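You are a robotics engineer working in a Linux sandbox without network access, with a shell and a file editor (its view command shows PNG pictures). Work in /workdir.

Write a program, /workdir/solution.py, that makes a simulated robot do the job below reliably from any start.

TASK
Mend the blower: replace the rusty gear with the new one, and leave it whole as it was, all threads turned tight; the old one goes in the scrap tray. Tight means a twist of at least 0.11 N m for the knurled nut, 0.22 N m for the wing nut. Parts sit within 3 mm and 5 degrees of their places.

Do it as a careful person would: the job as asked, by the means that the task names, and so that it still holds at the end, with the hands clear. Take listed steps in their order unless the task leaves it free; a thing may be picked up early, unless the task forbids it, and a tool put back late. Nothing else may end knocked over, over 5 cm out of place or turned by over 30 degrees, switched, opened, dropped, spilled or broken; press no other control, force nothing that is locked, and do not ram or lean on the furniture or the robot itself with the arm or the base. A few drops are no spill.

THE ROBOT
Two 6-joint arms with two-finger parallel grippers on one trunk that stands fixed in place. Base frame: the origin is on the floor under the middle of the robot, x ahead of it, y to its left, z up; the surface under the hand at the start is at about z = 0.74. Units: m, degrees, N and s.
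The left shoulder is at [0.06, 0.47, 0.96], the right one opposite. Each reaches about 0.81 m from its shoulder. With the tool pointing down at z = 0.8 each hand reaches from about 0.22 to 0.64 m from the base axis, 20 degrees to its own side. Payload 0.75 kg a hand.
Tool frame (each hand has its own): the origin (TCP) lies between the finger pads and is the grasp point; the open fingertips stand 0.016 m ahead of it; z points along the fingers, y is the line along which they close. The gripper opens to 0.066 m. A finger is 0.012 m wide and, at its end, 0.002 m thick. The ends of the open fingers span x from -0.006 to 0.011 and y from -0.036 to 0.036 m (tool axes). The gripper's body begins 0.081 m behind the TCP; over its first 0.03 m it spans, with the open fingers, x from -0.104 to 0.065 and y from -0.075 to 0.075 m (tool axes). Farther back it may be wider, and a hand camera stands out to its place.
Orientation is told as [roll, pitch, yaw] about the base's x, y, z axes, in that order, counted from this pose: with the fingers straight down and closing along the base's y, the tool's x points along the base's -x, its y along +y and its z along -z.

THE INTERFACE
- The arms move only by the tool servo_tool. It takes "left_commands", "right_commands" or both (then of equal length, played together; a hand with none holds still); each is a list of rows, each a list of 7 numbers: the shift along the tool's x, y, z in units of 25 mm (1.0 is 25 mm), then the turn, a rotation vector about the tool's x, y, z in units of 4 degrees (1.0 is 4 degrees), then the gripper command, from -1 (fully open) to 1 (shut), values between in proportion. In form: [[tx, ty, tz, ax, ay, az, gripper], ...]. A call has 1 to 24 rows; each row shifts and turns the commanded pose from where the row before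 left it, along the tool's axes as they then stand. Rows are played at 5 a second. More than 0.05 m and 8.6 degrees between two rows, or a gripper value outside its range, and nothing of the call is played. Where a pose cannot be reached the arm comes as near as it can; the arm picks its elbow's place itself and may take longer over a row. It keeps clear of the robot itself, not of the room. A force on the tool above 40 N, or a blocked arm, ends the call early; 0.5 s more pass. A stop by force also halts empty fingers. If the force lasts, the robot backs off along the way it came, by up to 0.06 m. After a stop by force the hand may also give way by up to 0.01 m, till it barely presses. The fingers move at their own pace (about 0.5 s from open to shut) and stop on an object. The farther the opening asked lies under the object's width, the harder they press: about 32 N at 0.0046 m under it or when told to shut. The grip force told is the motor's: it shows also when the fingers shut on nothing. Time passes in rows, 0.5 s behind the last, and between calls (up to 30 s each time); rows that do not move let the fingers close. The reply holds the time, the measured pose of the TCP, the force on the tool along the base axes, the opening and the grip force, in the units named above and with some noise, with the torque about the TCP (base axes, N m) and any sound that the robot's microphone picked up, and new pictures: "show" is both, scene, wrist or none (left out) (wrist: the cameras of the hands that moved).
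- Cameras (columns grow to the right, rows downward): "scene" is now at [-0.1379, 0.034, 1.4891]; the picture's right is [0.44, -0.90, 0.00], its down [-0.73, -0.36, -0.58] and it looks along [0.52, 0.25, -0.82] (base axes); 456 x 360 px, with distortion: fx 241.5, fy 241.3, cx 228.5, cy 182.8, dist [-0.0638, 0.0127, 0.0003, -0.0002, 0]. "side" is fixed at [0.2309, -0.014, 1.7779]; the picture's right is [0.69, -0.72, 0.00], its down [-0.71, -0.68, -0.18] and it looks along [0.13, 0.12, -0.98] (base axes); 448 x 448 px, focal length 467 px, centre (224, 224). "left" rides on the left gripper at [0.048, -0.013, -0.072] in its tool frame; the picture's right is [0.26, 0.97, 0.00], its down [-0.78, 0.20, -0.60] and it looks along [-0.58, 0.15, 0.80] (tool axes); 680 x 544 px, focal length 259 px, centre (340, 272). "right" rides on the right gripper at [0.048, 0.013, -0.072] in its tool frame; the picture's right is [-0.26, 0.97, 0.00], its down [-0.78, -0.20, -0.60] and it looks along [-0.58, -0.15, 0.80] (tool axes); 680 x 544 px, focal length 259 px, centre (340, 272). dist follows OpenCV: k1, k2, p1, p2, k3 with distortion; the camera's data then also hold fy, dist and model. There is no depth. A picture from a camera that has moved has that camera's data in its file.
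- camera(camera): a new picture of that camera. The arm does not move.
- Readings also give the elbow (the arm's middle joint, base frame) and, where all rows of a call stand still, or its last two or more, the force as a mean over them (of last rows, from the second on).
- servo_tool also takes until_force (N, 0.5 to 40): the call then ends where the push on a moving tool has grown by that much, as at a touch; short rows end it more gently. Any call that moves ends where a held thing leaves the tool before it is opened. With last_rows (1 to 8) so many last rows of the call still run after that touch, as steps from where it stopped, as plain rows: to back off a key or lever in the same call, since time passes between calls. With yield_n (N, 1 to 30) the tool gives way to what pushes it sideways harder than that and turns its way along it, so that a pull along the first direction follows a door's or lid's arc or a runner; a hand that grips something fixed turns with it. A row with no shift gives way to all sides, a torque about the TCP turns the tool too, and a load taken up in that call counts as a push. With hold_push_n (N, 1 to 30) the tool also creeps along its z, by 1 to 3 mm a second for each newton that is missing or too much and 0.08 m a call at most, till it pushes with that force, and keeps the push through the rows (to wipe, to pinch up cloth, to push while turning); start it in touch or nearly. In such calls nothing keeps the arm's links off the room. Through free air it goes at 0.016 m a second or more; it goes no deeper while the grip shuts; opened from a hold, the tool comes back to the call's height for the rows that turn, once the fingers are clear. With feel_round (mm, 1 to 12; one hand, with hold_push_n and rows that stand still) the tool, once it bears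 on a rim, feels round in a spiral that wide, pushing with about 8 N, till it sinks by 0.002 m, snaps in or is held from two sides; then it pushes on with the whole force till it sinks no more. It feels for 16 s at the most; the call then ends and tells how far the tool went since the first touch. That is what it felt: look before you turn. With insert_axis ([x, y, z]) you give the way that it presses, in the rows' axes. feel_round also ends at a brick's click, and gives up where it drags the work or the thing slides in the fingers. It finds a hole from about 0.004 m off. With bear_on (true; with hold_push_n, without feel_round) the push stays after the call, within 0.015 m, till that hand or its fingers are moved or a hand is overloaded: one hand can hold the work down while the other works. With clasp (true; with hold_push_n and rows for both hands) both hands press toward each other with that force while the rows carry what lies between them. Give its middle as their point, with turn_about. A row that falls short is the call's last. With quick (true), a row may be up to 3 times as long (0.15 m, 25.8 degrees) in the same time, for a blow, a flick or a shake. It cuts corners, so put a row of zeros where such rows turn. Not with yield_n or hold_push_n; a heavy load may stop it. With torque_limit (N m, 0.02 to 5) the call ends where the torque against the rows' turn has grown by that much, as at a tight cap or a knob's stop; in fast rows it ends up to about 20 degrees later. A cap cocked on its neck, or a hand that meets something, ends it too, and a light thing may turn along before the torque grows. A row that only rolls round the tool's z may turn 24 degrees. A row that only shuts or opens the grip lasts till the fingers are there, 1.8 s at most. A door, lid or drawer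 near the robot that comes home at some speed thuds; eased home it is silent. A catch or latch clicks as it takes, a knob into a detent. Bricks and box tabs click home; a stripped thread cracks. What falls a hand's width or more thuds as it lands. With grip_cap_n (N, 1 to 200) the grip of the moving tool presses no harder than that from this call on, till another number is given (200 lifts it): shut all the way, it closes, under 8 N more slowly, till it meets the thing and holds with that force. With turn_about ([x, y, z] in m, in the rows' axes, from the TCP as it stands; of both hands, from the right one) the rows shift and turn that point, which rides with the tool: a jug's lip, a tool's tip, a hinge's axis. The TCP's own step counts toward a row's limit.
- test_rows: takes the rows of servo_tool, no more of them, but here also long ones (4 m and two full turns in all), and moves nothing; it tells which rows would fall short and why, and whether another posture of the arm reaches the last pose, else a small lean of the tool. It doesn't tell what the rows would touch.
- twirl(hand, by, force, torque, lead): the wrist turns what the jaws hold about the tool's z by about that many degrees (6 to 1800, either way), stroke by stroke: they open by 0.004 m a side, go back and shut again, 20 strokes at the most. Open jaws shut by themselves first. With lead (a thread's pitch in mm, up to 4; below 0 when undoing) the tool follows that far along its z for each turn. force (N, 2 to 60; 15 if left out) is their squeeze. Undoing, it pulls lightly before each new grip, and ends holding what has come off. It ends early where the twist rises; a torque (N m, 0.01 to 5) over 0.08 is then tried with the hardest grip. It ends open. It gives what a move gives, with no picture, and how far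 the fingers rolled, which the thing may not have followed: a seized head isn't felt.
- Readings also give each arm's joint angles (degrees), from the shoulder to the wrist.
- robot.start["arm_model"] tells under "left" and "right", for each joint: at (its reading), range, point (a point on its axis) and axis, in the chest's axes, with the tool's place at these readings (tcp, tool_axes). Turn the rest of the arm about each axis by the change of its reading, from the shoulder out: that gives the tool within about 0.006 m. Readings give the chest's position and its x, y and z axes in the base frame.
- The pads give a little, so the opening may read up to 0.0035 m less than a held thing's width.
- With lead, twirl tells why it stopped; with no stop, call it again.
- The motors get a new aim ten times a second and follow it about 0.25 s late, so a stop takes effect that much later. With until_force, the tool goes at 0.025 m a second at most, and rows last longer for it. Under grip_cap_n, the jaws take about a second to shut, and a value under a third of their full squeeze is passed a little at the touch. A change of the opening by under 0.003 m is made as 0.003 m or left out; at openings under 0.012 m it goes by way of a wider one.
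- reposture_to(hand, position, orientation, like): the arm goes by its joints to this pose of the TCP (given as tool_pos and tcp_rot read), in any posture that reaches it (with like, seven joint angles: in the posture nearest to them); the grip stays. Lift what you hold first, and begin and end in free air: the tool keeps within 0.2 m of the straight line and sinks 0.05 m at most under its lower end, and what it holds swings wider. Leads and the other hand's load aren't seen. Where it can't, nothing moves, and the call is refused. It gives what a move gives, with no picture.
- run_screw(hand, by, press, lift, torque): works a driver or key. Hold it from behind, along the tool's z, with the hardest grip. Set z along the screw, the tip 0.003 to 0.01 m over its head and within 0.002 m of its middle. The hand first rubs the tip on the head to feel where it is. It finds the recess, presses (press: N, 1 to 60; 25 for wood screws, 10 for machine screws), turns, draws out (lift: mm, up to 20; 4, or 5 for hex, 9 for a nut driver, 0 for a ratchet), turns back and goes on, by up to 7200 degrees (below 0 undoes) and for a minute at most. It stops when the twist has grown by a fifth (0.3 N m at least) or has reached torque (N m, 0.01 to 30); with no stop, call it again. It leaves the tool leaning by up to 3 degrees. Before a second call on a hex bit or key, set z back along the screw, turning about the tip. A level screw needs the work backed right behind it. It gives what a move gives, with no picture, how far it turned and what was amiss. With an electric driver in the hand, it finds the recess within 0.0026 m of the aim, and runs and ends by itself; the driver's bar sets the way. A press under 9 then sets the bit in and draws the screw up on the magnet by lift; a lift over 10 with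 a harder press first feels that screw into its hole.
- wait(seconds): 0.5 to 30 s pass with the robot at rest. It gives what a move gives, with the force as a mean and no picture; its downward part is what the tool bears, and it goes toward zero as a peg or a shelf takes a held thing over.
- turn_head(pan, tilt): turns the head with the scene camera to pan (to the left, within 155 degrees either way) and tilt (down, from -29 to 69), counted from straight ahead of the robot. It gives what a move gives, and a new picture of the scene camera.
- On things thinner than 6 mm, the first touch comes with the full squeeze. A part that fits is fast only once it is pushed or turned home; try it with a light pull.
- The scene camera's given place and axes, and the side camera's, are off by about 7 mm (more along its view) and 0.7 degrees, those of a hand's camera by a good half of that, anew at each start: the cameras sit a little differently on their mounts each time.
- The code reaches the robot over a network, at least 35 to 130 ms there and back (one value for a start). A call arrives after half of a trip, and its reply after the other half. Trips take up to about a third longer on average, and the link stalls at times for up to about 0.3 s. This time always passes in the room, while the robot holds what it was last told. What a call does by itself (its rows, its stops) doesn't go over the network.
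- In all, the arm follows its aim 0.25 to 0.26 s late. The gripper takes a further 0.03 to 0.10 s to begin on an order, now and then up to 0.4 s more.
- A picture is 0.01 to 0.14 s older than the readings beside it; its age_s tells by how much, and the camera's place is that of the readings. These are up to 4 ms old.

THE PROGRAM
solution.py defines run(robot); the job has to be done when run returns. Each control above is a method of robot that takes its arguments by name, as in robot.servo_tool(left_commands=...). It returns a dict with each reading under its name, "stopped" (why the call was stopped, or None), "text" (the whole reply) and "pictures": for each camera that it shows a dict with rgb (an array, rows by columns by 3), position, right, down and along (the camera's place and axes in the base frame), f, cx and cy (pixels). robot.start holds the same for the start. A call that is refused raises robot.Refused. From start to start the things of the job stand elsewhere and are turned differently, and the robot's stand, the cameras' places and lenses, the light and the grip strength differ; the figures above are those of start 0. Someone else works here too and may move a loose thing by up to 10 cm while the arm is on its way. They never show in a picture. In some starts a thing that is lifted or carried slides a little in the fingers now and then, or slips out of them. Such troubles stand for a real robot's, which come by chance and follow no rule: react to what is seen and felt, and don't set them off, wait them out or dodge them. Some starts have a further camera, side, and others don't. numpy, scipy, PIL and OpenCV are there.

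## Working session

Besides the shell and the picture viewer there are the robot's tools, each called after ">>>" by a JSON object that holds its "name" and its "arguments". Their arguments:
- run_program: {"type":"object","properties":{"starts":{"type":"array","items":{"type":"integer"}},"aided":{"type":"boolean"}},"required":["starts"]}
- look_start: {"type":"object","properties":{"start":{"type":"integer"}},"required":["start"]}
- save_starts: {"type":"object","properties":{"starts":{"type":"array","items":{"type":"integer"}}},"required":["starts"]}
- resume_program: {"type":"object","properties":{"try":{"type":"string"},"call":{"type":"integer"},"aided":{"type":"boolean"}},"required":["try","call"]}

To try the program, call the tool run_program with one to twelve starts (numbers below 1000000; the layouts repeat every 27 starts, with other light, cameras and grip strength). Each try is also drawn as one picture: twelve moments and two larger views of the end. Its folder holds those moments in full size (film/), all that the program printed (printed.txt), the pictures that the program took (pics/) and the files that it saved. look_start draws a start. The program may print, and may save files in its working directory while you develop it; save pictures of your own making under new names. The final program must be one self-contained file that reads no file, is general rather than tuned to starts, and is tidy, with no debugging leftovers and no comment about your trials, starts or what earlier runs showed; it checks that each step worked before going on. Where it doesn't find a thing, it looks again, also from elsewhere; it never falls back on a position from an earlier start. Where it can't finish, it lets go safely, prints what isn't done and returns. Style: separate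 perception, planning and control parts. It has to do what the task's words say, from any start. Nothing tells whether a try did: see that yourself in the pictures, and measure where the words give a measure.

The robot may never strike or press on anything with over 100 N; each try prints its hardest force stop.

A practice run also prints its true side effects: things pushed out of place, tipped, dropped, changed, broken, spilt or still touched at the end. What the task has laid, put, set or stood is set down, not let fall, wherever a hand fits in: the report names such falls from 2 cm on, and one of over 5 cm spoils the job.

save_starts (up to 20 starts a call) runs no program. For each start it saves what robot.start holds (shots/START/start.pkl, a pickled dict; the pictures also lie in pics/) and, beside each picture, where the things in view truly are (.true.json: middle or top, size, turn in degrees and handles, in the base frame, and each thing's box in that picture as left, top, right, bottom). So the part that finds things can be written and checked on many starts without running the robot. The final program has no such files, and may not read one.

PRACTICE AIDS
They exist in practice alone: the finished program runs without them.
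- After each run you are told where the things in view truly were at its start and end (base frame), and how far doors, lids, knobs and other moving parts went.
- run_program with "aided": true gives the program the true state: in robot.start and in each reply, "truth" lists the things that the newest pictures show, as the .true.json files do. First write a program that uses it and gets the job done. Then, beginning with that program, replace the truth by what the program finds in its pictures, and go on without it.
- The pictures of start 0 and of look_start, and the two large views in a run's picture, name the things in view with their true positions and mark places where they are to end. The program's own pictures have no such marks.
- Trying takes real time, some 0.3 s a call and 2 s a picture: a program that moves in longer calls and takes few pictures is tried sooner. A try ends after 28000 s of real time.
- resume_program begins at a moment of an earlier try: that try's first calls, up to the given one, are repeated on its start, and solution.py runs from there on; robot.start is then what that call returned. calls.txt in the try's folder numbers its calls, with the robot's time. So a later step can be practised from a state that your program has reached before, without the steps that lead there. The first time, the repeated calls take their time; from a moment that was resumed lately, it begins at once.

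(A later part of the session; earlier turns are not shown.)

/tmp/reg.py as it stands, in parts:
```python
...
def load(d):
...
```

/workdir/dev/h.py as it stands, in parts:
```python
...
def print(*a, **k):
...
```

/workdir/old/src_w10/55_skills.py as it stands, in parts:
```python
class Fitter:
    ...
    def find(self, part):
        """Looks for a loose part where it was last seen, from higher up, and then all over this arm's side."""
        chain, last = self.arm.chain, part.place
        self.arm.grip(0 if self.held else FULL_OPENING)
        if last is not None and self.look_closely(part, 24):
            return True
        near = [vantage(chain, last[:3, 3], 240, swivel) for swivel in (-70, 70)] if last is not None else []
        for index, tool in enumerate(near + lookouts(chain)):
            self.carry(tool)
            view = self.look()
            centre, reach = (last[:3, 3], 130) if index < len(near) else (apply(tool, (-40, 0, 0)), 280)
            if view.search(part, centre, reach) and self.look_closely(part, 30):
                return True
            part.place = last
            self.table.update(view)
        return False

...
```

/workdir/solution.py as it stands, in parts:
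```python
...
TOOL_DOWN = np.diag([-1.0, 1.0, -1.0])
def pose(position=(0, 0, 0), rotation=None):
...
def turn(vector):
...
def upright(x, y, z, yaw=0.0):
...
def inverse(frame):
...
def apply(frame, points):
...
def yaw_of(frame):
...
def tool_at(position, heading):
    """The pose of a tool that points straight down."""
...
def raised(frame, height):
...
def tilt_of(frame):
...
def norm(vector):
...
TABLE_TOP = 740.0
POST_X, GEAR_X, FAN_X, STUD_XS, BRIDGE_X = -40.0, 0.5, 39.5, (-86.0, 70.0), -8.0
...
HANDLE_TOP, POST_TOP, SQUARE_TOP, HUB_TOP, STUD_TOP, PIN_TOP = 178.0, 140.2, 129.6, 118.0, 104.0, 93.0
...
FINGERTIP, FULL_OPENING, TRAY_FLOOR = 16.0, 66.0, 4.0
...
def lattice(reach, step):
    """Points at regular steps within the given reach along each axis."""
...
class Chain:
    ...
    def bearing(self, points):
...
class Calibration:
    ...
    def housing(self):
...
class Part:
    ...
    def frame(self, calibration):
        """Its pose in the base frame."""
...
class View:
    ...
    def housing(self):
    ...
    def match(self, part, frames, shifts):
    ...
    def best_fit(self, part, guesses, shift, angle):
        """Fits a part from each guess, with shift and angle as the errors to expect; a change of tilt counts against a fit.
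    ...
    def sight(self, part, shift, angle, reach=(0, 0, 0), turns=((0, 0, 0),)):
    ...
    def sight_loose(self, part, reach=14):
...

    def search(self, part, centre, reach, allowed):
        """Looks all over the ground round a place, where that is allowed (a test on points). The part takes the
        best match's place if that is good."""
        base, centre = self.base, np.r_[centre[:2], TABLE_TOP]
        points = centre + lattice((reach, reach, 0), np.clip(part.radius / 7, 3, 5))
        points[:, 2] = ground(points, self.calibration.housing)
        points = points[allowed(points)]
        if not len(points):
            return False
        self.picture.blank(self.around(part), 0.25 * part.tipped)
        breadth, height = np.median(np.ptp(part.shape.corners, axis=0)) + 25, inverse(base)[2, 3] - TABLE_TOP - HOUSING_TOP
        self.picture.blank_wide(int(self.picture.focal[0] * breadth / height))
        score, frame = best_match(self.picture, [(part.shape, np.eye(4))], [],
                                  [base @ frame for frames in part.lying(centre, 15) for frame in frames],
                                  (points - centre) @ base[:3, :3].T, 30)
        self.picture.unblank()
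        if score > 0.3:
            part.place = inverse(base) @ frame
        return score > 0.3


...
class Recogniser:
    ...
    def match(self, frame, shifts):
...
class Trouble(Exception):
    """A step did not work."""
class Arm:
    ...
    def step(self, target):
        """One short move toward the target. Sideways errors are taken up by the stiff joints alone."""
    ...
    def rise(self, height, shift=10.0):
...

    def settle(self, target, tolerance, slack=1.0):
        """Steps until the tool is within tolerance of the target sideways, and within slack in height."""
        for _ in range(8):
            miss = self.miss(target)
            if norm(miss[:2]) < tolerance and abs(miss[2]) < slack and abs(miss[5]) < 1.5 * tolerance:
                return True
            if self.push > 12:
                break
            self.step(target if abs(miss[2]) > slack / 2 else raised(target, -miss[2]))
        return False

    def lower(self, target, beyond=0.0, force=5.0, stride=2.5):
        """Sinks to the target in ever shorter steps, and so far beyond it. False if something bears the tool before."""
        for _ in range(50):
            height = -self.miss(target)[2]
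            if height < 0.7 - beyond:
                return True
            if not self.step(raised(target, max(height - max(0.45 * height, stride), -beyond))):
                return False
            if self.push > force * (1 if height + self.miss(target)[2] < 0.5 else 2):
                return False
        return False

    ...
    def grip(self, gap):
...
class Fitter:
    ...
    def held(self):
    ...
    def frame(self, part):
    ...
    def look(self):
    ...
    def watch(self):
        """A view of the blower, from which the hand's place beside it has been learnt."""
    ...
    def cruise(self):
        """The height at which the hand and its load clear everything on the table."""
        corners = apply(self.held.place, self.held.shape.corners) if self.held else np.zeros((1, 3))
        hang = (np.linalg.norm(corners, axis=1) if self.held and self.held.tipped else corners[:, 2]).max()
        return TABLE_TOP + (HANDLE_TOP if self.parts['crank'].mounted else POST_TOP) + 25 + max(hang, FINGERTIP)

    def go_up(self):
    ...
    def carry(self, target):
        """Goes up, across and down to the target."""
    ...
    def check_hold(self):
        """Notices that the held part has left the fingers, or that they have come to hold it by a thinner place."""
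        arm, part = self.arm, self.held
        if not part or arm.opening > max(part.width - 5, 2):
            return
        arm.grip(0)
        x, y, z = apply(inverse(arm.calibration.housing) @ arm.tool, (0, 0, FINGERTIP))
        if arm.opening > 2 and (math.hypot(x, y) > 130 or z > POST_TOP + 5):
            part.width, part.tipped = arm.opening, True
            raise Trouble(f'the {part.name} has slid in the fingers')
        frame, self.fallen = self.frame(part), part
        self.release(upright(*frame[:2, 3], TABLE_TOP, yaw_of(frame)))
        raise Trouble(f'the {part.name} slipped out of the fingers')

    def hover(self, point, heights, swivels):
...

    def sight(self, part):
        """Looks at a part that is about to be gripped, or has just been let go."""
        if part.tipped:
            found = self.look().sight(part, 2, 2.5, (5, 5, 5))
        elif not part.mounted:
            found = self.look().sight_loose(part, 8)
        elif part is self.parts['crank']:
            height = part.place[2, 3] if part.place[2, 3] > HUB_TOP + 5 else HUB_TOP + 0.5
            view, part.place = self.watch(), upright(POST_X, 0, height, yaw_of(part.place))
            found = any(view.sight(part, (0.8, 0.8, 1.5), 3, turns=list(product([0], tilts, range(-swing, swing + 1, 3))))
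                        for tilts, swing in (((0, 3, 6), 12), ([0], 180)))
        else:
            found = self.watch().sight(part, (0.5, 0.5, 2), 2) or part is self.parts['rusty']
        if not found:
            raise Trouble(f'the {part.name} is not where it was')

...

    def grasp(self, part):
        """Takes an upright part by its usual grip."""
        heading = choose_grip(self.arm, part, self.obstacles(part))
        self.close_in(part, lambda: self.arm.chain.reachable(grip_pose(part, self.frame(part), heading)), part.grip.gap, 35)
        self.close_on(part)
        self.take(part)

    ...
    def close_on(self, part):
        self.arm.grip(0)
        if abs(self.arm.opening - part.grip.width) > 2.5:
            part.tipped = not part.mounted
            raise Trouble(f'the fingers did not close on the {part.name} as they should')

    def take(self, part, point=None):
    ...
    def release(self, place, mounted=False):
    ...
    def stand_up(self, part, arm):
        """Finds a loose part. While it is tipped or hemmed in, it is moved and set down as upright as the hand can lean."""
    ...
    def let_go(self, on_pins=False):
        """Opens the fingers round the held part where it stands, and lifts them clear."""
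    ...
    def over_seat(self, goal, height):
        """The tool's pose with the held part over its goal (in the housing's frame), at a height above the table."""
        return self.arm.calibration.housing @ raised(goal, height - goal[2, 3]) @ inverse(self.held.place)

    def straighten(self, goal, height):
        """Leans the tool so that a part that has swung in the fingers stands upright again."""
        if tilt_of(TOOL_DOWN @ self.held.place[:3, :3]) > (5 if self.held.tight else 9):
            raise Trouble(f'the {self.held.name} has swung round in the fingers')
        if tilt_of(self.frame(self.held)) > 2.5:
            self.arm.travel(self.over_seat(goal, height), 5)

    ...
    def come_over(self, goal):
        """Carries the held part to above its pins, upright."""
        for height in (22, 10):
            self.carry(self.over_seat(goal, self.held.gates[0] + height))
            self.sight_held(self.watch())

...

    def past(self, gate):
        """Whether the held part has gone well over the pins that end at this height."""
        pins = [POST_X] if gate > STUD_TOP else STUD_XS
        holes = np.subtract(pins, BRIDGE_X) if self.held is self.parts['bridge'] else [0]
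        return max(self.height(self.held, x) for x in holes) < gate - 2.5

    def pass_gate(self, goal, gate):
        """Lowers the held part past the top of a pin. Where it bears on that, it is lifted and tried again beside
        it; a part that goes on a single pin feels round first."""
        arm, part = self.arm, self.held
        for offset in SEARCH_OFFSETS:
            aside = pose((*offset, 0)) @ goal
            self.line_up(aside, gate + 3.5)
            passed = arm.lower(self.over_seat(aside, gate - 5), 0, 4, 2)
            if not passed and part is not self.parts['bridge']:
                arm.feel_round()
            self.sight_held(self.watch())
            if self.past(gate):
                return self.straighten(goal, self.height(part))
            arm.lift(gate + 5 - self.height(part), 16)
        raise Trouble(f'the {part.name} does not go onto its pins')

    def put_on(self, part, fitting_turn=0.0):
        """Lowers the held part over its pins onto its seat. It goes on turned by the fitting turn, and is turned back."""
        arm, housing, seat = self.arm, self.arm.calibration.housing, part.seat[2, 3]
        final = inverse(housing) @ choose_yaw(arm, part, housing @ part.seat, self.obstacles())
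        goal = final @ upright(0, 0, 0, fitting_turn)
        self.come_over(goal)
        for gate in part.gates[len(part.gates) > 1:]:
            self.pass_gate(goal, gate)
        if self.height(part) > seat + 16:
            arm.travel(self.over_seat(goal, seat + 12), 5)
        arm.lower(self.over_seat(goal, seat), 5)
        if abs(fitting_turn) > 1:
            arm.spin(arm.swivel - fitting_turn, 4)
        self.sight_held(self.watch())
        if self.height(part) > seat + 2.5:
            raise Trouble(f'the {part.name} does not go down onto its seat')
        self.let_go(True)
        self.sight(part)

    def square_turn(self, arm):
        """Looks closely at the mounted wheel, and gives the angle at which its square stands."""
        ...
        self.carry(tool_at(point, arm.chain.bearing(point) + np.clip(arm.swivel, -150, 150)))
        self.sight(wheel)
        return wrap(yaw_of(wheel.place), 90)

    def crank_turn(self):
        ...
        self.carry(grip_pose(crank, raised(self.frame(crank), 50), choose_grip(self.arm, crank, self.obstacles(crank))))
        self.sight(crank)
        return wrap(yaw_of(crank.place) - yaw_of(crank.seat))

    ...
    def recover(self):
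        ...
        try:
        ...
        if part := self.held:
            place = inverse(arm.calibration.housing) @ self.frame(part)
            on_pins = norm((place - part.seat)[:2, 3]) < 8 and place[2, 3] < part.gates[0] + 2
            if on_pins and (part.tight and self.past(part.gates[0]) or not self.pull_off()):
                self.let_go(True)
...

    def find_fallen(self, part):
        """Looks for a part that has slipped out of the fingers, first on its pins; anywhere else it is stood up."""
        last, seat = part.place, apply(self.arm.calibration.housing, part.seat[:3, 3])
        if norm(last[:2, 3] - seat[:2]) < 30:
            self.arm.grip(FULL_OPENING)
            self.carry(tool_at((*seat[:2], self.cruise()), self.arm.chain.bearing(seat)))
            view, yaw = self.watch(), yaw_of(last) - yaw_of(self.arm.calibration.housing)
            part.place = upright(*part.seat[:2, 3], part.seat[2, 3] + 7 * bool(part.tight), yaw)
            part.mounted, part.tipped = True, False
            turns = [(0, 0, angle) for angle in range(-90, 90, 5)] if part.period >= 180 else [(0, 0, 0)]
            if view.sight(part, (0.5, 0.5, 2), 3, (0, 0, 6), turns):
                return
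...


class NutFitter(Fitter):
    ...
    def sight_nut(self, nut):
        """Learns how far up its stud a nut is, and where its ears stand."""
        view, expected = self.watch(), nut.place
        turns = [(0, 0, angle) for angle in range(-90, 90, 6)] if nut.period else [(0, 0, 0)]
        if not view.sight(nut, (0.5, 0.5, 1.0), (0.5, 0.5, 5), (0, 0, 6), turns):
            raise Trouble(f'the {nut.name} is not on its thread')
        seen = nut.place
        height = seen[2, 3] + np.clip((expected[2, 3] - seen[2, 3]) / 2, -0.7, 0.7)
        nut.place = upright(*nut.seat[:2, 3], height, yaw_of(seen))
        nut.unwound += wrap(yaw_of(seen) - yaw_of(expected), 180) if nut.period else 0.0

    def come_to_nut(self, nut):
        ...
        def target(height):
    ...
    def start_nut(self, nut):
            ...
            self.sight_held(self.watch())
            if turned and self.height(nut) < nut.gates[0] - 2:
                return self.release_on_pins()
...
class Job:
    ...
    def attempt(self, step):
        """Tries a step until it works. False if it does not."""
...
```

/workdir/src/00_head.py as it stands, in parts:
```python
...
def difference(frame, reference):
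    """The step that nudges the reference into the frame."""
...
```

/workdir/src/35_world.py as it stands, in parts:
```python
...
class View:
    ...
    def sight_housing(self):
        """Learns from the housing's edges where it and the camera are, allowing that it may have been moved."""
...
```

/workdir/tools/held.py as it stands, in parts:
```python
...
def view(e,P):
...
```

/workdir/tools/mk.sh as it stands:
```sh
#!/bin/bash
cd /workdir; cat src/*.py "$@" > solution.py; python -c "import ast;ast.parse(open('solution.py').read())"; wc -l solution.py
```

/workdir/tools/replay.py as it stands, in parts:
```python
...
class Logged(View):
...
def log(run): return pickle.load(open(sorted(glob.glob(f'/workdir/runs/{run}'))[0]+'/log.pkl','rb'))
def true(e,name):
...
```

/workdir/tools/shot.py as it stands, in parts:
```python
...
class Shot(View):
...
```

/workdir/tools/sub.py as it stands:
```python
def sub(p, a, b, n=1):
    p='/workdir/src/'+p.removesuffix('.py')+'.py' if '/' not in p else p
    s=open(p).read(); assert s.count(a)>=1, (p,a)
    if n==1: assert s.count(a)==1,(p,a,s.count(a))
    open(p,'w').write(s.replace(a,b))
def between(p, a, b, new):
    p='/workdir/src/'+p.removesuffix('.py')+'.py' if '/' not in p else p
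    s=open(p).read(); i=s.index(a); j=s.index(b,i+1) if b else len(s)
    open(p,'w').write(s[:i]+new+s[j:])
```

```bash
cd /workdir && cp -r src old/src_w15 && export PYTHONPATH=tools:$PYTHONPATH && grep -n "settle(" src/* && cat > /tmp/edit1.py <<'EOF'
from sub import *
S='55_skills'
sub(S, '''        return TABLE_TOP + (HANDLE_TOP if self.parts['crank'].mounted else POST_TOP) + 25 + max(hang, FINGERTIP)
''', '''        cranked = self.parts['crank'].mounted or self.fallen is self.parts['crank'] and not self.held
        return TABLE_TOP + (HANDLE_TOP if cranked else POST_TOP) + 25 + max(hang, FINGERTIP)
''')
sub(S, '''        frame, self.fallen = self.frame(part), part
        self.release(upright(*frame[:2, 3], TABLE_TOP, yaw_of(frame)))
        raise Trouble(f'the {part.name} slipped out of the fingers')
''', '''        self.lose(part, 'slipped out of the fingers')

    def lose(self, part, how):
        """Ends the attempt. A part that should have been in the fingers or on its pins is taken to have fallen."""
        if part.holder or part.mounted:
            frame, self.fallen, self.arm.load = self.frame(part), part, None
            part.place, part.mounted, part.holder = upright(*frame[:2, 3], TABLE_TOP, yaw_of(frame)), False, None
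        raise Trouble(f'the {part.name} {how}')
''')
between(S, '    def sight(self, part):', '    def grasp(self, part):', '''    def sees(self, part):
        """Looks at a part that is about to be gripped, or has just been let go; true if it is about where it was."""
        if part.tipped:
            return self.look().sight(part, 2, 2.5, (5, 5, 5))
        if not part.mounted:
            return self.look().sight_loose(part, 8)
        if part is not self.parts['crank']:
            return self.watch().sight(part, (0.5, 0.5, 2), 2) or part is self.parts['rusty']
        height = part.place[2, 3] if part.place[2, 3] > HUB_TOP + 5 else HUB_TOP + 0.5
        view, part.place = self.watch(), upright(POST_X, 0, height, yaw_of(part.place))
        return any(view.sight(part, (0.8, 0.8, 1.5), 3, turns=list(product([0], tilts, range(-swing, swing + 1, 3))))
                   for tilts, swing in (((0, 3, 6), 12), ([0], 180)))

    def close_in(self, part, target, gap, height):
        """Brings the open fingers down round a part from that height, looking at it on the way; target gives their pose."""
        arm = self.arm
        arm.grip(gap)
        self.carry(raised(target(), height))
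        if not self.sees(part):
            self.lose(part, 'is not where it was')
        arm.lower(raised(target(), 4))
        self.sees(part)
        arm.lower(target())
        arm.settle(target(), 0.8, 1.3)
        if norm(arm.miss(target())[:3]) > 3:
            raise Trouble(f'the hand did not get down to the {part.name}')

''')
sub(S, '''            part.tipped = not part.mounted
            raise Trouble(f'the fingers did not close on the {part.name} as they should')
''', '''            part.tipped = not part.mounted
            self.lose(part, 'is not between the fingers as it should be')
''')
sub(S, '''        return self.arm.calibration.housing @ raised(goal, height - goal[2, 3]) @ inverse(self.held.place)
''', '''        if tilt_of(TOOL_DOWN @ self.held.place[:3, :3]) > (5 if self.held.tight else 9):
            raise Trouble(f'the {self.held.name} has swung round in the fingers')
        return self.arm.calibration.housing @ raised(goal, height - goal[2, 3]) @ inverse(self.held.place)
''')
sub(S, '''        """Leans the tool so that a part that has swung in the fingers stands upright again."""
        if tilt_of(TOOL_DOWN @ self.held.place[:3, :3]) > (5 if self.held.tight else 9):
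            raise Trouble(f'the {self.held.name} has swung round in the fingers')
''', '''        """Leans the tool so that a part that has swung a little in the fingers stands upright again."""
''')
sub(S, 'for height in (22, 10):', 'for height in (28, 19):')
between(S, '    def past(self, gate):', '    def pass_gate(', '''    def past(self, gate, depth=2.5):
        """Whether the held part has gone so deep over the pins that end at this height, and not beside them."""
        pins = [POST_X] if gate > STUD_TOP else STUD_XS
        holes = np.subtract(pins, BRIDGE_X) if self.held is self.parts['bridge'] else [0]
        return self.aside() < 4 and max(self.height(self.held, x) for x in holes) < gate - depth

    def aside(self):
        """How far the held part is sideways from its seat."""
        return norm((inverse(self.arm.calibration.housing) @ self.frame(self.held) - self.held.seat)[:2, 3])

''')
sub(S, '''        self.let_go(True)
        self.sight(part)
''', '''        self.let_go(True)
        if not self.sees(part):
            self.lose(part, 'is not where it was let go')
''')
sub(S, '''        self.sight(wheel)
''', '''        if not self.sees(wheel):
            raise Trouble('the square of the crank wheel cannot be made out')
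''')
sub(S, '''        self.sight(crank)
''', '''        if not self.sees(crank):
            raise Trouble('the crank cannot be made out')
''')
sub(S, '''            place = inverse(arm.calibration.housing) @ self.frame(part)
            on_pins = norm((place - part.seat)[:2, 3]) < 8 and place[2, 3] < part.gates[0] + 2
''', '''            on_pins = self.aside() < 8 and self.height(part) < part.gates[0] + 2
''')
between(S, '    def find_fallen(self, part):', None, '''    def find_fallen(self, part):
        """Looks for a fallen part, first on its pins from several sides; anywhere else it is stood up."""
        arm, seat = self.arm, apply(self.arm.calibration.housing, part.seat[:3, 3])
        for swivel in (0, 80, -80) if norm(part.place[:2, 3] - seat[:2]) < 30 else ():
            arm.grip(FULL_OPENING)
            self.carry(tool_at((*seat[:2], self.cruise()), arm.chain.bearing(seat) + swivel))
            if self.watch().sight_on_pins(part):
                return
        part.tipped = True
        self.stand_up(part, arm)
''')
N='57_nuts'
sub(N, '''        view, expected = self.watch(), nut.place
        turns = [(0, 0, angle) for angle in range(-90, 90, 6)] if nut.period else [(0, 0, 0)]
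        if not view.sight(nut, (0.5, 0.5, 1.0), (0.5, 0.5, 5), (0, 0, 6), turns):
            raise Trouble(f'the {nut.name} is not on its thread')
        seen = nut.place
''', '''        turns = [(0, 0, angle) for angle in range(-90, 90, 6)] if nut.period else [(0, 0, 0)]
        expected, search = nut.place, (nut, (0.5, 0.5, 1.0), (0.5, 0.5, 5), (0, 0, 6), turns)
        if not self.watch().sight(*search):
            self.arm.rise(20)
            if not self.watch().sight(*search):
                self.lose(nut, 'is not on its thread')
        seen = nut.place
''')
sub(N, "if turned and self.height(nut) < nut.gates[0] - 2:", "if turned and self.past(nut.gates[0], 2):")
W='35_world'
sub(W, '''    def search(self, part, centre, reach, allowed):''', '''    def sight_on_pins(self, part):
        """Looks for a fallen part at each height at which it may have come to rest on its pins. If seen, it is mounted."""
        last, tipped, (x, _, seat) = part.place, part.tipped, part.seat[:3, 3]
        pin, yaw = POST_X if part.period == 360 else x, yaw_of(last) - yaw_of(self.calibration.housing)
        part.place, part.mounted, part.tipped = upright(x, 0, seat, yaw), True, False
        angles = range(-90, 90, 5) if part.period >= 180 else [0]
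        tilts = (0, -7, 7) if part.period == 360 else [0]
        guesses = [self.match(part, [self.housing @ upright(pin, 0, height, yaw + angle) @ pose(rotation=turn((0, tilt, 0)))
                                     @ pose((x - pin, 0, 0)) for angle, tilt in product(angles, tilts)],
                              lattice((0, 0, 3), 1.5) @ self.housing[:3, :3].T)[1]
                   for height in (seat, seat + 7, *part.gates[1:])]
        if not self.best_fit(part, guesses, (0.5, 0.5, 2), 3):
            part.place, part.mounted, part.tipped = last, False, tipped
        return part.mounted

    def search(self, part, centre, reach, allowed):''')
between('50_control', '    def settle(self', '    def lower(self', '''    def settle(self, target, tolerance, slack=1.0):
        """Steps until the tool is within tolerance of the target sideways, and within slack in height.
        Both are widened when the joints keep overshooting."""
        for count in range(13):
            miss, grace = self.miss(target), 0.25 * max(count - 6, 0)
            there = max(norm(miss[:2]), abs(miss[5]) / 1.5) < tolerance + grace and abs(miss[2]) < slack + grace
            if there or self.push > 12:
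                return
            self.step(target if abs(miss[2]) > slack / 2 else raised(target, -miss[2]))

''')
EOF
python /tmp/edit1.py && grep -n "self.sight(\|fitter.sight(" src/5* src/60* ; tools/mk.sh; awk 'length>124' solution.py; cat tools/offl.py; ls runs/068_start1012 | head; cat runs/068_start1012/printed.txt | tail -30
```

```text
src/50_control.py:158:    def settle(self, target, tolerance, slack=1.0):
src/55_skills.py:214:        arm.settle(target(), 0.8, 1.3)
src/55_skills.py:372:            self.arm.settle(self.over_seat(goal, height), 0.35, 4)
src/55_skills.py:454:        arm.settle(handle(), 0.8, 2)
src/55_skills.py:461:            arm.settle(handle(), 1.0, 2)
src/57_nuts.py:51:            arm.settle(target(nut.grip.z), 0.8, 1.3)
src/57_nuts.py:54:            arm.settle(target(26), 1.5, 3)
2392 solution.py
"""Offline fitter from a saved state."""
import sys,pickle,types,os,numpy as np,glob
ns={}; exec(''.join(open(f).read() for f in sorted(glob.glob('/workdir/src/*.py'))),ns); globals().update(ns)
np.set_printoptions(precision=2,suppress=True,linewidth=200)
def fitter(path):
    d=pickle.load(open(path,'rb')); st=dict(pickle.load(open('/workdir/shots/0/start.pkl','rb'))); st['arm_model']=d['model']; st['chest position']=d['chest']
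    f=NutFitter(types.SimpleNamespace(start=st)); arms={A.side:A for A in f.arms}; f.housing,f.arm=d['housing'],arms.get(d['arm']); f.table.bare,f.table.leaflet=d['table']
    for s,a in d['arms'].items():
        A=arms[s]; A.joints=A.aim=a['aim']
        if a['cal']: A.calibration=Calibration(A.chain,np.eye(4),np.eye(4)); A.calibration.__dict__.update(a['cal'])
    for k,(place,mounted,holder) in d['parts'].items():
        p=f.parts[k]; p.place,p.mounted,p.holder=place,mounted,arms.get(holder); p.tipped,p.width=d['tipped'][k]
        if holder: arms[holder].load=p
    return f
calls.txt
film
film.png
pics
printed.txt
solution.py
Done: find the blower.
Done: take off the knurled nut.
Done: take off the crank.
Done: take off the inner wing nut.
Done: take off the outer wing nut.
Trouble: the left arm was stopped on its way.
Trouble: the gear bridge slipped out of the fingers.
Trouble: the gear bridge was not found.
Trouble: the gear bridge was not found again.
Trouble: the gear bridge was not found again.
Trouble: the gear bridge was not found again.
Trouble: the gear bridge was not found.
Trouble: the gear bridge was not found again.
Trouble: the gear bridge was not found again.
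Not done: take off the gear bridge; take off the crank wheel; take off the rusty gear; put on the new gear; put on the crank wheel; put on the gear bridge; put on the outer wing nut; put on the inner wing nut; put on the crank; put on the knurled nut; check the crank; put the rusty gear in the scrap tray; clear the hands.
```

```bash
cd /workdir && export PYTHONPATH=tools:$PYTHONPATH && sed -n 535,562p runs/068_start1012/calls.txt | cut -c1-220; ls runs/068_start1012/pics | sed -n 1,6p; ls runs/068_start1012/pics | grep png | awk -F_ '$1>=520 && $1<=570' | tr '\n' ' '; ls shots | head -40 | tr '\n' ' '; python - <<'EOF'
print(1012%27, 1000%27)
EOF
```

```text
535 768.4 s camera
536 781.6 s servo_tool
537 781.7 s camera
538 793.4 s servo_tool
539 794.3 s reposture_to
540 795.3 s servo_tool
541 795.4 s camera
542 799.5 s servo_tool
543 799.6 s camera
544 806.4 s servo_tool
545 806.5 s camera
546 810.3 s servo_tool
547 810.4 s camera
548 812.9 s servo_tool
549 813.0 s camera
550 814.5 s servo_tool
551 817.6 s servo_tool
552 817.8 s camera
553 825.1 s servo_tool
554 825.3 s camera
555 830.7 s servo_tool
556 832.7 s servo_tool
557 832.9 s camera
558 845.3 s servo_tool
559 845.4 s camera
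560 854.8 s servo_tool
561 856.2 s servo_tool
562 856.3 s camera
000_left.json
000_left.png
000_right.json
000_right.png
000_scene.json
000_scene.png
523_left.png 528_left.png 534_left.png 551_left.png 554_left.png 557_left.png 560_left.png 564_left.png 569_left.png 0 1 10 11 12 13 14 15 16 17 18 19 2 20 21 22 23 24 25 26 3 4 5 6 7 8 9 13 1
```

```bash
cd /workdir && for s in 13 1; do ls shots/$s/pics 2>/dev/null | tr '\n' ' '; python - <<EOF
import json,glob
f=glob.glob('/workdir/shots/$s/pics/*scene*.true.json')
if f:
    d=json.load(open(f[0]))
    for t in (d if isinstance(d,list) else d.get('things',d)):
        print(t if not isinstance(t,dict) else {k:v for k,v in t.items() if k!='box'})
EOF
done
```

```text
000_left.json 000_left.png 000_left.true.json 000_right.json 000_right.png 000_right.true.json 000_scene.json 000_scene.png 000_scene.true.json 000_side.json 000_side.png 000_side.true.json {'name': 'blower housing', 'centre': [0.387, 0.048, 0.81], 'size': [0.252, 0.212, 0.14], 'yaw': -123.0, 'tilt': 0, 'foot_top_z': [0.74, 0.88]}
{'name': 'new gear', 'centre': [0.417, 0.334, 0.757], 'size': [0.053, 0.053, 0.033], 'yaw': -32.0, 'tilt': 0, 'foot_top_z': [0.74, 0.773]}
{'name': 'crank wheel', 'centre': [0.419, 0.098, 0.836], 'size': [0.059, 0.059, 0.068], 'yaw': -123.0, 'tilt': 0, 'foot_top_z': [0.802, 0.87]}
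{'name': 'gear bridge', 'centre': [0.402, 0.071, 0.83], 'size': [0.184, 0.038, 0.008], 'yaw': -123.0, 'tilt': 0, 'foot_top_z': [0.826, 0.834]}
{'name': 'crank', 'centre': [0.387, 0.119, 0.886], 'size': [0.106, 0.032, 0.058], 'yaw': 147.0, 'tilt': 3, 'foot_top_z': [0.855, 0.917]}
{'name': 'knurled nut', 'centre': [0.419, 0.098, 0.879], 'size': [0.03, 0.03, 0.017], 'yaw': -123.0, 'tilt': 0, 'foot_top_z': [0.871, 0.888]}
{'name': 'wing nut', 'centre': [0.444, 0.137, 0.846], 'size': [0.044, 0.019, 0.024], 'yaw': -123.0, 'tilt': 0, 'foot_top_z': [0.834, 0.858]}
{'name': 'wing nut', 'centre': [0.36, 0.006, 0.846], 'size': [0.044, 0.019, 0.024], 'yaw': -123.0, 'tilt': 0, 'foot_top_z': [0.834, 0.858]}
{'name': 'rusty gear', 'centre': [0.397, 0.064, 0.808], 'size': [0.053, 0.053, 0.033], 'yaw': -123.0, 'tilt': 0, 'foot_top_z': [0.792, 0.825]}
{'name': 'tray', 'top': [0.388, -0.219, 0.744], 'size': [0.134, 0.094], 'yaw': -96.0}
{'name': 'scrap tray', 'centre': [0.388, -0.219, 0.754], 'size': [0.14, 0.1, 0.028], 'yaw': -96.0, 'tilt': 0, 'foot_top_z': [0.74, 0.768]}
{'name': 'blower leaflet', 'centre': [0.722, -0.047, 0.873], 'size': [0.42, 0.193, 0.265], 'yaw': -87.0, 'tilt': 0, 'foot_top_z': [0.74, 1.005]}
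000_left.json 000_left.png 000_left.true.json 000_right.json 000_right.png 000_right.true.json 000_scene.json 000_scene.png 000_scene.true.json 000_side.json 000_side.png 000_side.true.json {'name': 'blower housing', 'centre': [0.413, 0.098, 0.81], 'size': [0.252, 0.212, 0.14], 'yaw': -98.0, 'tilt': 0, 'foot_top_z': [0.74, 0.88]}
{'name': 'new gear', 'centre': [0.458, 0.306, 0.757], 'size': [0.053, 0.053, 0.033], 'yaw': 156.0, 'tilt': 0, 'foot_top_z': [0.74, 0.773]}
{'name': 'crank wheel', 'centre': [0.421, 0.157, 0.836], 'size': [0.059, 0.059, 0.068], 'yaw': -98.0, 'tilt': 0, 'foot_top_z': [0.802, 0.87]}
{'name': 'gear bridge', 'centre': [0.417, 0.125, 0.83], 'size': [0.184, 0.038, 0.008], 'yaw': -98.0, 'tilt': 0, 'foot_top_z': [0.826, 0.834]}
{'name': 'crank', 'centre': [0.383, 0.162, 0.886], 'size': [0.106, 0.032, 0.058], 'yaw': 172.0, 'tilt': 3, 'foot_top_z': [0.855, 0.917]}
{'name': 'knurled nut', 'centre': [0.421, 0.157, 0.879], 'size': [0.03, 0.03, 0.017], 'yaw': -98.0, 'tilt': 0, 'foot_top_z': [0.871, 0.888]}
{'name': 'wing nut', 'centre': [0.428, 0.203, 0.846], 'size': [0.044, 0.019, 0.024], 'yaw': -98.0, 'tilt': 0, 'foot_top_z': [0.834, 0.858]}
{'name': 'wing nut', 'centre': [0.405, 0.048, 0.846], 'size': [0.044, 0.019, 0.024], 'yaw': -98.0, 'tilt': 0, 'foot_top_z': [0.834, 0.858]}
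{'name': 'rusty gear', 'centre': [0.415, 0.117, 0.808], 'size': [0.053, 0.053, 0.033], 'yaw': -98.0, 'tilt': 0, 'foot_top_z': [0.792, 0.825]}
{'name': 'tray', 'top': [0.433, -0.192, 0.744], 'size': [0.134, 0.094], 'yaw': -66.0}
{'name': 'scrap tray', 'centre': [0.433, -0.192, 0.754], 'size': [0.14, 0.1, 0.028], 'yaw': -66.0, 'tilt': 0, 'foot_top_z': [0.74, 0.768]}
```

```bash
cd /workdir && export PYTHONPATH=tools:$PYTHONPATH && cat > /tmp/t1.py <<'EOF'
from shot import *
import time
def hp(cx,cy,yaw): return upright(cx-20*math.cos(math.radians(yaw)), cy-20*math.sin(math.radians(yaw)), 740, yaw)
def test(run,n,H,mounted,key,opening=66,yaw=0,tool=None):
    s=Shot(run,n,H,opening,mounted,tool)
    s.calibration=types.SimpleNamespace(housing=H)
    p=s.P[key]; seat=apply(H,p.seat[:3,3]); p.place=upright(*seat[:2],740,yaw_of(H)+yaw_of(p.seat)+yaw)
    t=time.time(); r=s.sight_on_pins(p)
    print(run,n,key,'hsup %.2f'%s.hsup,'->',r, (p.place[:3,3].round(1), round(yaw_of(p.place),1), round(tilt_of(p.place),1)) if r else '', '%.1fs'%(time.time()-t))
    return s
if __name__=='__main__':
    H=hp(387,48,-123)
    for n in (551,554,557,560):
        test('068_start1012',n,H,['wheel','rusty'],'bridge')
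EOF
python /tmp/t1.py; python tools/sheet.py 068_start1012 523 570 cols=3 w=500
```

```text
068_start1012 551 bridge hsup 0.70 -> True (array([ -8.3,  -2.5, 106.9]), -2.7, 2.3) 6.9s
068_start1012 554 bridge hsup 0.65 -> True (array([ -8.3,  -0.2, 106.4]), -0.8, 0.9) 6.4s
068_start1012 557 bridge hsup 0.68 -> True (array([ -8. ,  -0.2, 101.7]), -1.7, 5.7) 6.9s
068_start1012 560 bridge hsup 0.66 -> True (array([ -8.3,  -0.5, 103.6]), -1.9, 5.5) 7.5s
[523, 528, 534, 551, 554, 557, 560, 564, 569]
```

View /workdir/out/a.png

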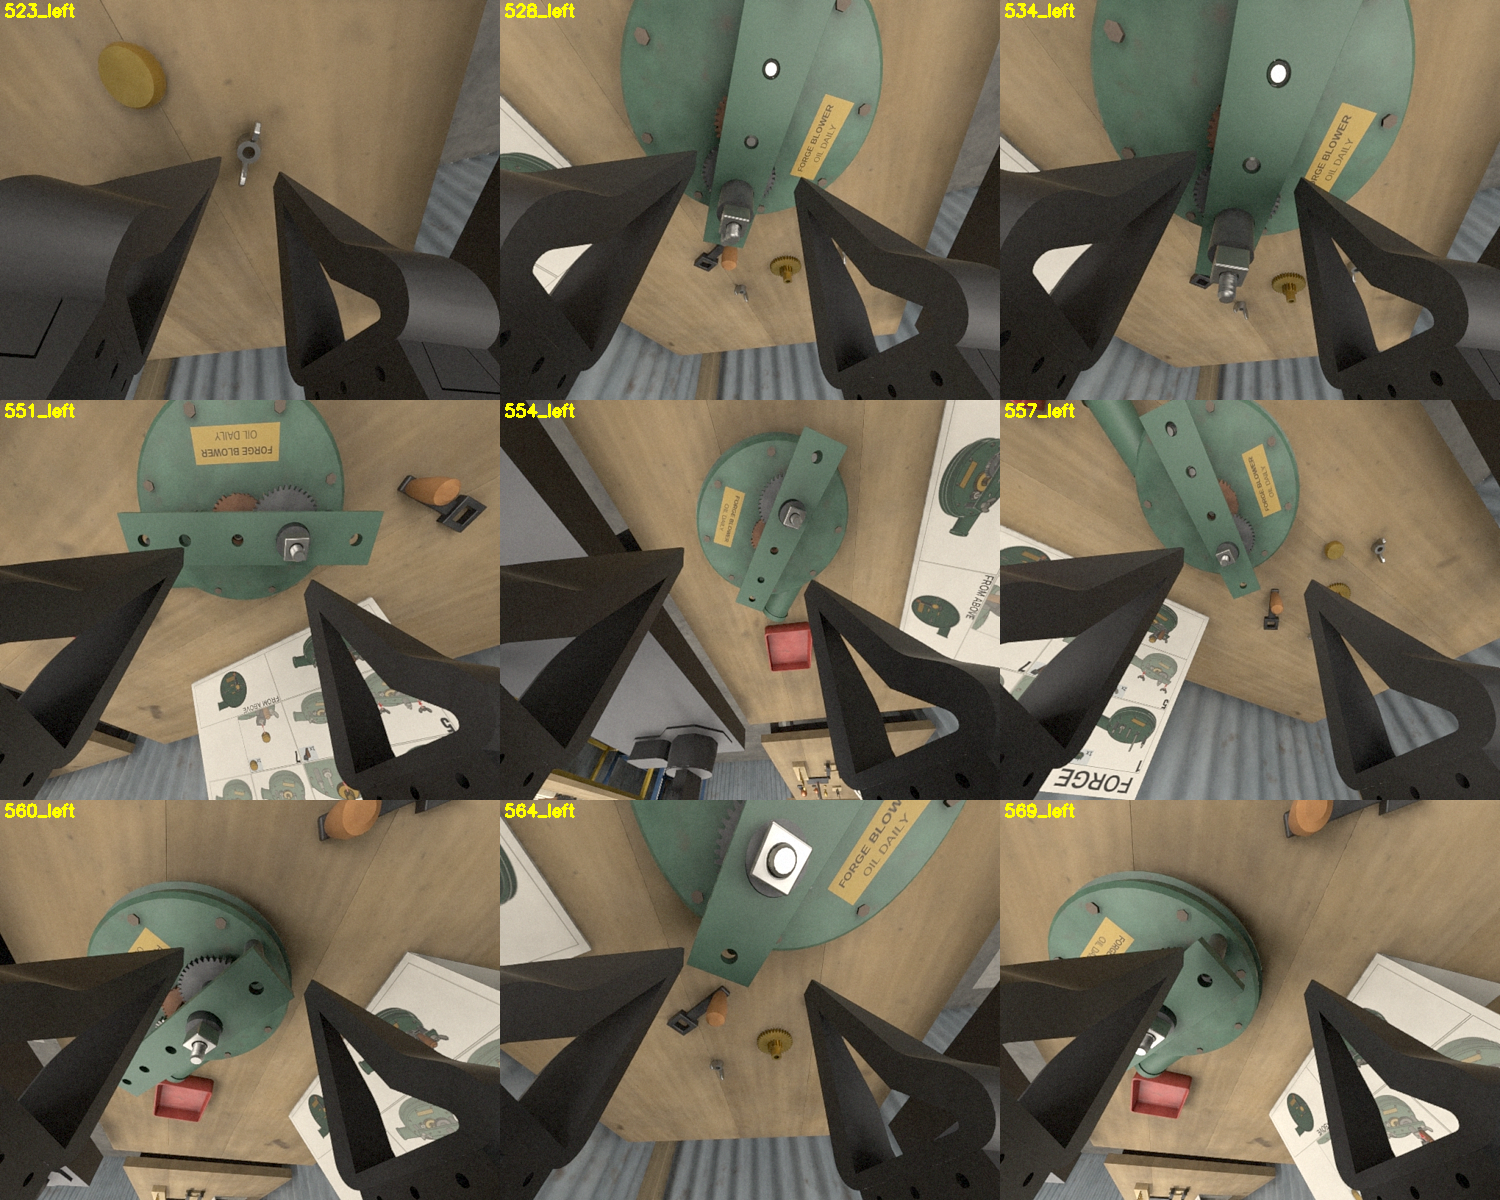

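```bash
cd /workdir && export PYTHONPATH=tools:$PYTHONPATH && ls runs/068_start1000/pics | grep png | awk -F_ '$1>=1000' | tr '\n' ' '; python tools/sheet.py 068_start1000 1015 1050 cols=4 w=400
```

```text
1001_left.png 1010_left.png 1023_left.png 1029_left.png 1034_left.png 1039_left.png 1044_left.png 1049_left.png 1054_left.png 1059_left.png 1064_left.png [1023, 1029, 1034, 1039, 1044, 1049]
```

View /workdir/out/a.png

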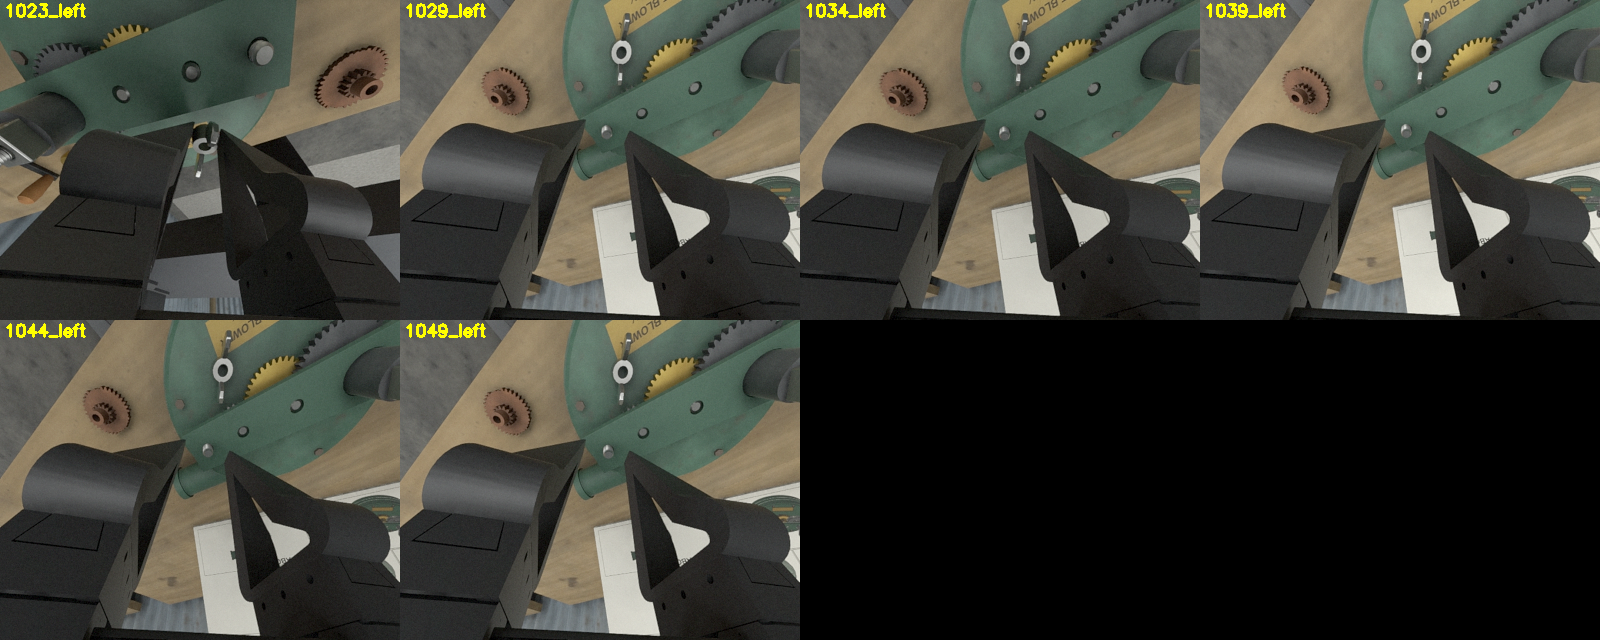

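```bash
cd /workdir && export PYTHONPATH=tools:$PYTHONPATH && cat > /tmp/t2.py <<'EOF'
import sys; sys.path.insert(0,'/tmp')
from t1 import *
H=hp(413,98,-98)
for n in (1029,1034,1044):
    for k in ('outer','inner','crank','knurl'):
        test('068_start1000',n,H,['wheel','new','bridge'],k,30)
EOF
python /tmp/t2.py; cat tools/replay.py; ls runs | grep 067; ls runs/067_start45 | head -20
```

```text
068_start1000 1029 outer hsup 0.89 -> False  0.7s
068_start1000 1029 inner hsup 0.89 -> False  0.0s
068_start1000 1029 crank hsup 0.89 -> False  3.5s
068_start1000 1029 knurl hsup 0.89 -> False  0.0s
068_start1000 1034 outer hsup 0.89 -> False  0.7s
068_start1000 1034 inner hsup 0.89 -> False  0.0s
068_start1000 1034 crank hsup 0.89 -> False  3.8s
068_start1000 1034 knurl hsup 0.89 -> False  0.0s
068_start1000 1044 outer hsup 0.90 -> False  0.8s
068_start1000 1044 inner hsup 0.90 -> False  0.0s
068_start1000 1044 crank hsup 0.90 -> False  3.5s
068_start1000 1044 knurl hsup 0.90 -> False  0.0s
"""Offline views from a log."""
from offl import *
import v as V
class Logged(View):
    tool=base=housing=None
    def __init__(s,e):
        s.picture=V.picture(ns,e); s.tool,s.base,s.housing,s.opening=e['tool'],e['base'],e['housing'],e['opening']; s.arm='arm'; s.P=P=job_parts(); s.parts=list(P.values())
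        for k,p in P.items():
            if k not in e['parts']: p.place=None; p.mounted=False; continue
            p.tipped=k in e['tipped']; p.holder='arm' if k in e['held'] else None
            h=inverse(s.housing)@e['parts'][k]
            p.mounted=p.holder is None and p.seat is not None and norm((h-p.seat)[:2,3])<6 and h[2,3]>45
            p.place=inverse(s.carrier(p))@e['parts'][k]
def log(run): return pickle.load(open(sorted(glob.glob(f'/workdir/runs/{run}'))[0]+'/log.pkl','rb'))
def true(e,name):
    t=e['truth']; t=t if isinstance(t,list) else t['things']
    return [x for x in t if x['name'] in name]
067_start41
067_start42
067_start45
067_start47
067_start48
067_start50
067_start52
067_start54
067_start56
067_start57
067_start59
067_start61
calls.txt
film
film.png
log.pkl
pics
plays.pkl
printed.txt
s00.state
s01.state
s02.state
s03.state
s04.state
s05.state
s06.state
s07.state
s08.state
s09.state
s10.state
s11.state
s12.state
```

```bash
cd /workdir && export PYTHONPATH=tools:$PYTHONPATH && cat > /tmp/t3.py <<'EOF'
from replay import *
import time,collections
runs=sys.argv[1:]
res=collections.defaultdict(list)
for run in runs:
    L=log(run); seen=collections.Counter()
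    for i,e in enumerate(L):
        if 'parts' not in e or 'tool' not in e or e['held']: continue
        try: v=Logged(e)
        except Exception as ex: continue
        th=inverse(v.housing)@v.tool
        x,y,z=th[:3,3]
        if z<135 or z>260: continue
        M={k for k,p in v.P.items() if p.mounted}
        cand=[]
        for k in ('knurl','crank','inner','outer','bridge','wheel','rusty','new'):
            p=v.P[k]
            if norm(p.seat[:2,3]-(x,y))>50: continue
            above={'knurl':[], 'crank':['knurl'],'inner':[],'outer':[],'bridge':['inner','outer','crank'],'wheel':['bridge'],'rusty':['wheel','new'],'new':['wheel','rusty']}[k]
            below={'knurl':['crank'],'crank':['bridge'],'inner':['bridge'],'outer':['bridge'],'bridge':['wheel'],'wheel':[],'rusty':[],'new':[]}[k]
            if any(a in M for a in above) or not all(b in M for b in below): continue
            cand.append(k)
        for k in cand:
            v=Logged(e); p=v.P[k]; was=p.mounted
            if seen[k,was]>=2: continue
            seen[k,was]+=1
            truth=p.place if was else None
            H=inverse(v.base)@v.housing; v.calibration=types.SimpleNamespace(housing=H)
            seat=apply(H,p.seat[:3,3]); p.mounted=False; p.place=upright(*seat[:2],740,yaw_of(H)+(yaw_of(truth) if was else yaw_of(p.seat))+7)
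            r=v.sight_on_pins(p)
            d=difference(p.place,truth).round(1) if r and was else ''
            res[k,was].append(bool(r))
            if bool(r)!=was or (r and (norm(d[:3])>2.5 or (p.period==360 and abs(d[5])>4))): print(run,i,k,'mounted' if was else 'absent','z%.0f'%z,'->',r,d, p.place[:3,3].round(1) if r else '',flush=True)
for k,v in sorted(res.items()): print(k,sum(v),len(v))
EOF
(timeout 500 python /tmp/t3.py 067_start41 067_start45 067_start48 067_start52 > /tmp/o1.txt 2>&1 &) ; timeout 500 python /tmp/t3.py 067_start42 067_start47 067_start50 067_start57 > /tmp/o2.txt 2>&1; sleep 10; cat /tmp/o1.txt /tmp/o2.txt
```

```text
067_start41 3 knurl mounted z230 -> True [-0.  -0.1  3.   0.5 -0.   7. ] [-40.   -0.1 134. ]
067_start45 2 knurl mounted z251 -> True [ 0.  -0.   3.3 -0.1 -0.1  7. ] [-40.   -0.  134.3]
067_start48 3 knurl mounted z229 -> True [-0.1  0.   2.5  0.2 -0.3  7. ] [-40.1   0.  133.5]
067_start52 2 knurl mounted z250 -> True [ 0.  -0.1  2.9  0.9  0.2  7. ] [-40.   -0.1 133.9]
067_start52 64 bridge mounted z182 -> True [ 0.5 -1.9  5.  -2.5 -3.4 -1.4] [-7.9 -2.3 90.7]
('bridge', False) 0 8
('bridge', np.True_) 8 8
('crank', False) 0 8
('crank', np.True_) 8 8
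('inner', np.True_) 8 8
('knurl', False) 0 8
('knurl', np.True_) 8 8
('outer', np.True_) 8 8
('wheel', np.True_) 8 8
067_start57 138 bridge mounted z138 -> True [-0.4  0.7  5.9  0.4 -0.2  0. ] [-8.1  1.  91.8]
('bridge', False) 0 8
('bridge', np.True_) 7 7
('crank', False) 0 8
('crank', np.True_) 8 8
('inner', np.True_) 8 8
('knurl', False) 0 8
('knurl', np.True_) 8 8
('outer', np.True_) 8 8
('wheel', np.True_) 8 8
```

```bash
cd /workdir && export PYTHONPATH=tools:$PYTHONPATH && python - <<'EOF'
from sub import *
sub('55_skills','''            if self.watch().sight_on_pins(part):
                return
''','''            view = self.look()
            view.sight_housing()
            if view.sight_on_pins(part):
                return
''')
EOF
cat > /tmp/t4.py <<'EOF'
from replay import *
for run in sorted(glob.glob('/workdir/runs/067_*')):
    L=log(os.path.basename(run)); out={}
    for i,e in enumerate(L):
        if 'parts' not in e or not e.get('held'): continue
        k=list(e['held'])[0]
        if k not in ('knurl','inner','outer'): continue
        h=inverse(e['housing'])@e['parts'][k]
        if norm(h[:2,3])<100 and h[2,3]>90:
            out.setdefault(k,[]).append('%.0f:%.1f'%(h[2,3],tilt_of(TOOL_DOWN@(inverse(e['tool'])@e['parts'][k])[:3,:3])))
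    print(os.path.basename(run)); 
    for k,v in out.items(): print('   ',k,' '.join(v))
EOF
python /tmp/t4.py
```

```text
067_start41
    knurl 201:0.7 161:0.4 151:0.4 144:0.4 141:0.7 136:0.8
    inner 164:0.5 126:1.9 120:2.1 107:1.9 107:1.9 100:2.0
    outer 162:0.7 128:0.8 117:0.7 107:0.7 109:0.6 106:0.7 99:1.2
067_start42
    knurl 200:0.1 161:0.4 155:0.4 141:0.6 143:0.6 144:0.6 136:0.5
    inner 165:0.6 127:0.8 115:0.7 106:0.6 99:1.0
    outer 165:0.3 127:1.4 115:1.4 106:1.3 108:1.3 107:1.3 100:1.1
067_start45
    knurl 197:0.1 164:0.4 152:0.4 144:0.4 143:0.3 137:0.4
    inner 162:0.7 125:1.0 115:1.2 107:1.0 106:1.1 99:1.4
    outer 160:0.2 128:3.2 112:3.6 108:3.9 105:3.8 105:3.8 101:4.1
067_start47
    knurl 198:0.4 162:0.2 150:0.1 144:0.3 136:0.9
    inner 162:0.5 127:0.8 114:0.7 108:0.8 107:0.8 98:1.0
    outer 162:2.0 127:1.4 115:1.4 107:1.5 106:1.5 103:1.9 127:1.6 116:1.4 106:1.5 106:1.4 106:1.2 101:0.2
067_start48
    knurl 200:0.2 160:0.5 152:0.6 142:0.6 143:0.6 136:0.9
    inner 163:0.8 127:1.3 114:1.2 108:1.0 105:1.0 99:1.6
    outer 162:0.3 126:0.8 119:0.8 107:0.4 106:0.4 106:0.4 99:0.7
067_start50
    knurl 199:0.3 164:0.7 156:0.8 144:1.0 136:0.7
    inner 164:0.8 126:2.0 114:1.9 108:2.0 99:2.5
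    outer 162:0.6 126:0.6 114:0.5 107:0.7 108:0.7 110:0.6 100:1.1
067_start52
    knurl 197:0.4 161:0.5 149:0.7 143:0.8 142:0.8 143:0.8 136:1.0
    inner 162:0.8 127:0.3 115:0.4 107:0.5 104:0.5 109:0.4 100:0.3
    outer 161:1.6 126:1.4 109:1.3 104:1.2 108:1.4 99:1.5
067_start54
    knurl 199:0.4 163:0.0 154:0.1 143:0.0 136:0.3
    inner 163:0.7 128:0.4 116:0.4 107:0.5 99:0.6
    outer 163:0.5 125:0.8 114:1.1 106:1.2 108:1.0 99:1.2
067_start56
    knurl 197:0.2 159:0.3 153:0.2 143:0.2 136:0.5
    inner 162:0.4 126:0.9 116:0.9 107:0.8 98:3.4
    outer 158:0.4 129:1.3 121:1.2 108:1.1 100:1.4
067_start57
    knurl 199:0.5 161:0.2 151:0.1 143:0.2 143:0.4 145:0.3 136:0.1
    inner 165:0.7 125:0.7 114:0.6 108:0.6 107:0.7 109:0.6 99:2.5
    outer 163:1.0 127:1.2 118:1.1 106:1.3 103:1.0 112:1.2 95:2.8
067_start59
    knurl 198:0.6 163:0.2 150:0.4 141:0.3 144:0.5 137:0.3
    inner 161:0.5 127:0.8 115:0.7 106:0.6 99:1.0
    outer 162:1.5 126:1.0 115:1.2 107:1.2 106:1.3 99:1.2
067_start61
    knurl 198:0.2 158:0.2 146:0.3 142:0.2 142:0.3 136:0.3
    inner 161:0.8 128:1.2 115:1.2 108:1.0 107:1.0 108:0.9 99:1.2
    outer 156:1.0 126:0.7 113:0.8 107:0.7 106:0.7 108:0.7 100:0.4
```

```bash
cd /workdir && tools/mk.sh && awk 'length>124' solution.py; python -m pyflakes solution.py 2>/dev/null; python -c "import solution; print('ok')"
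```

```text
2394 solution.py
ok
```

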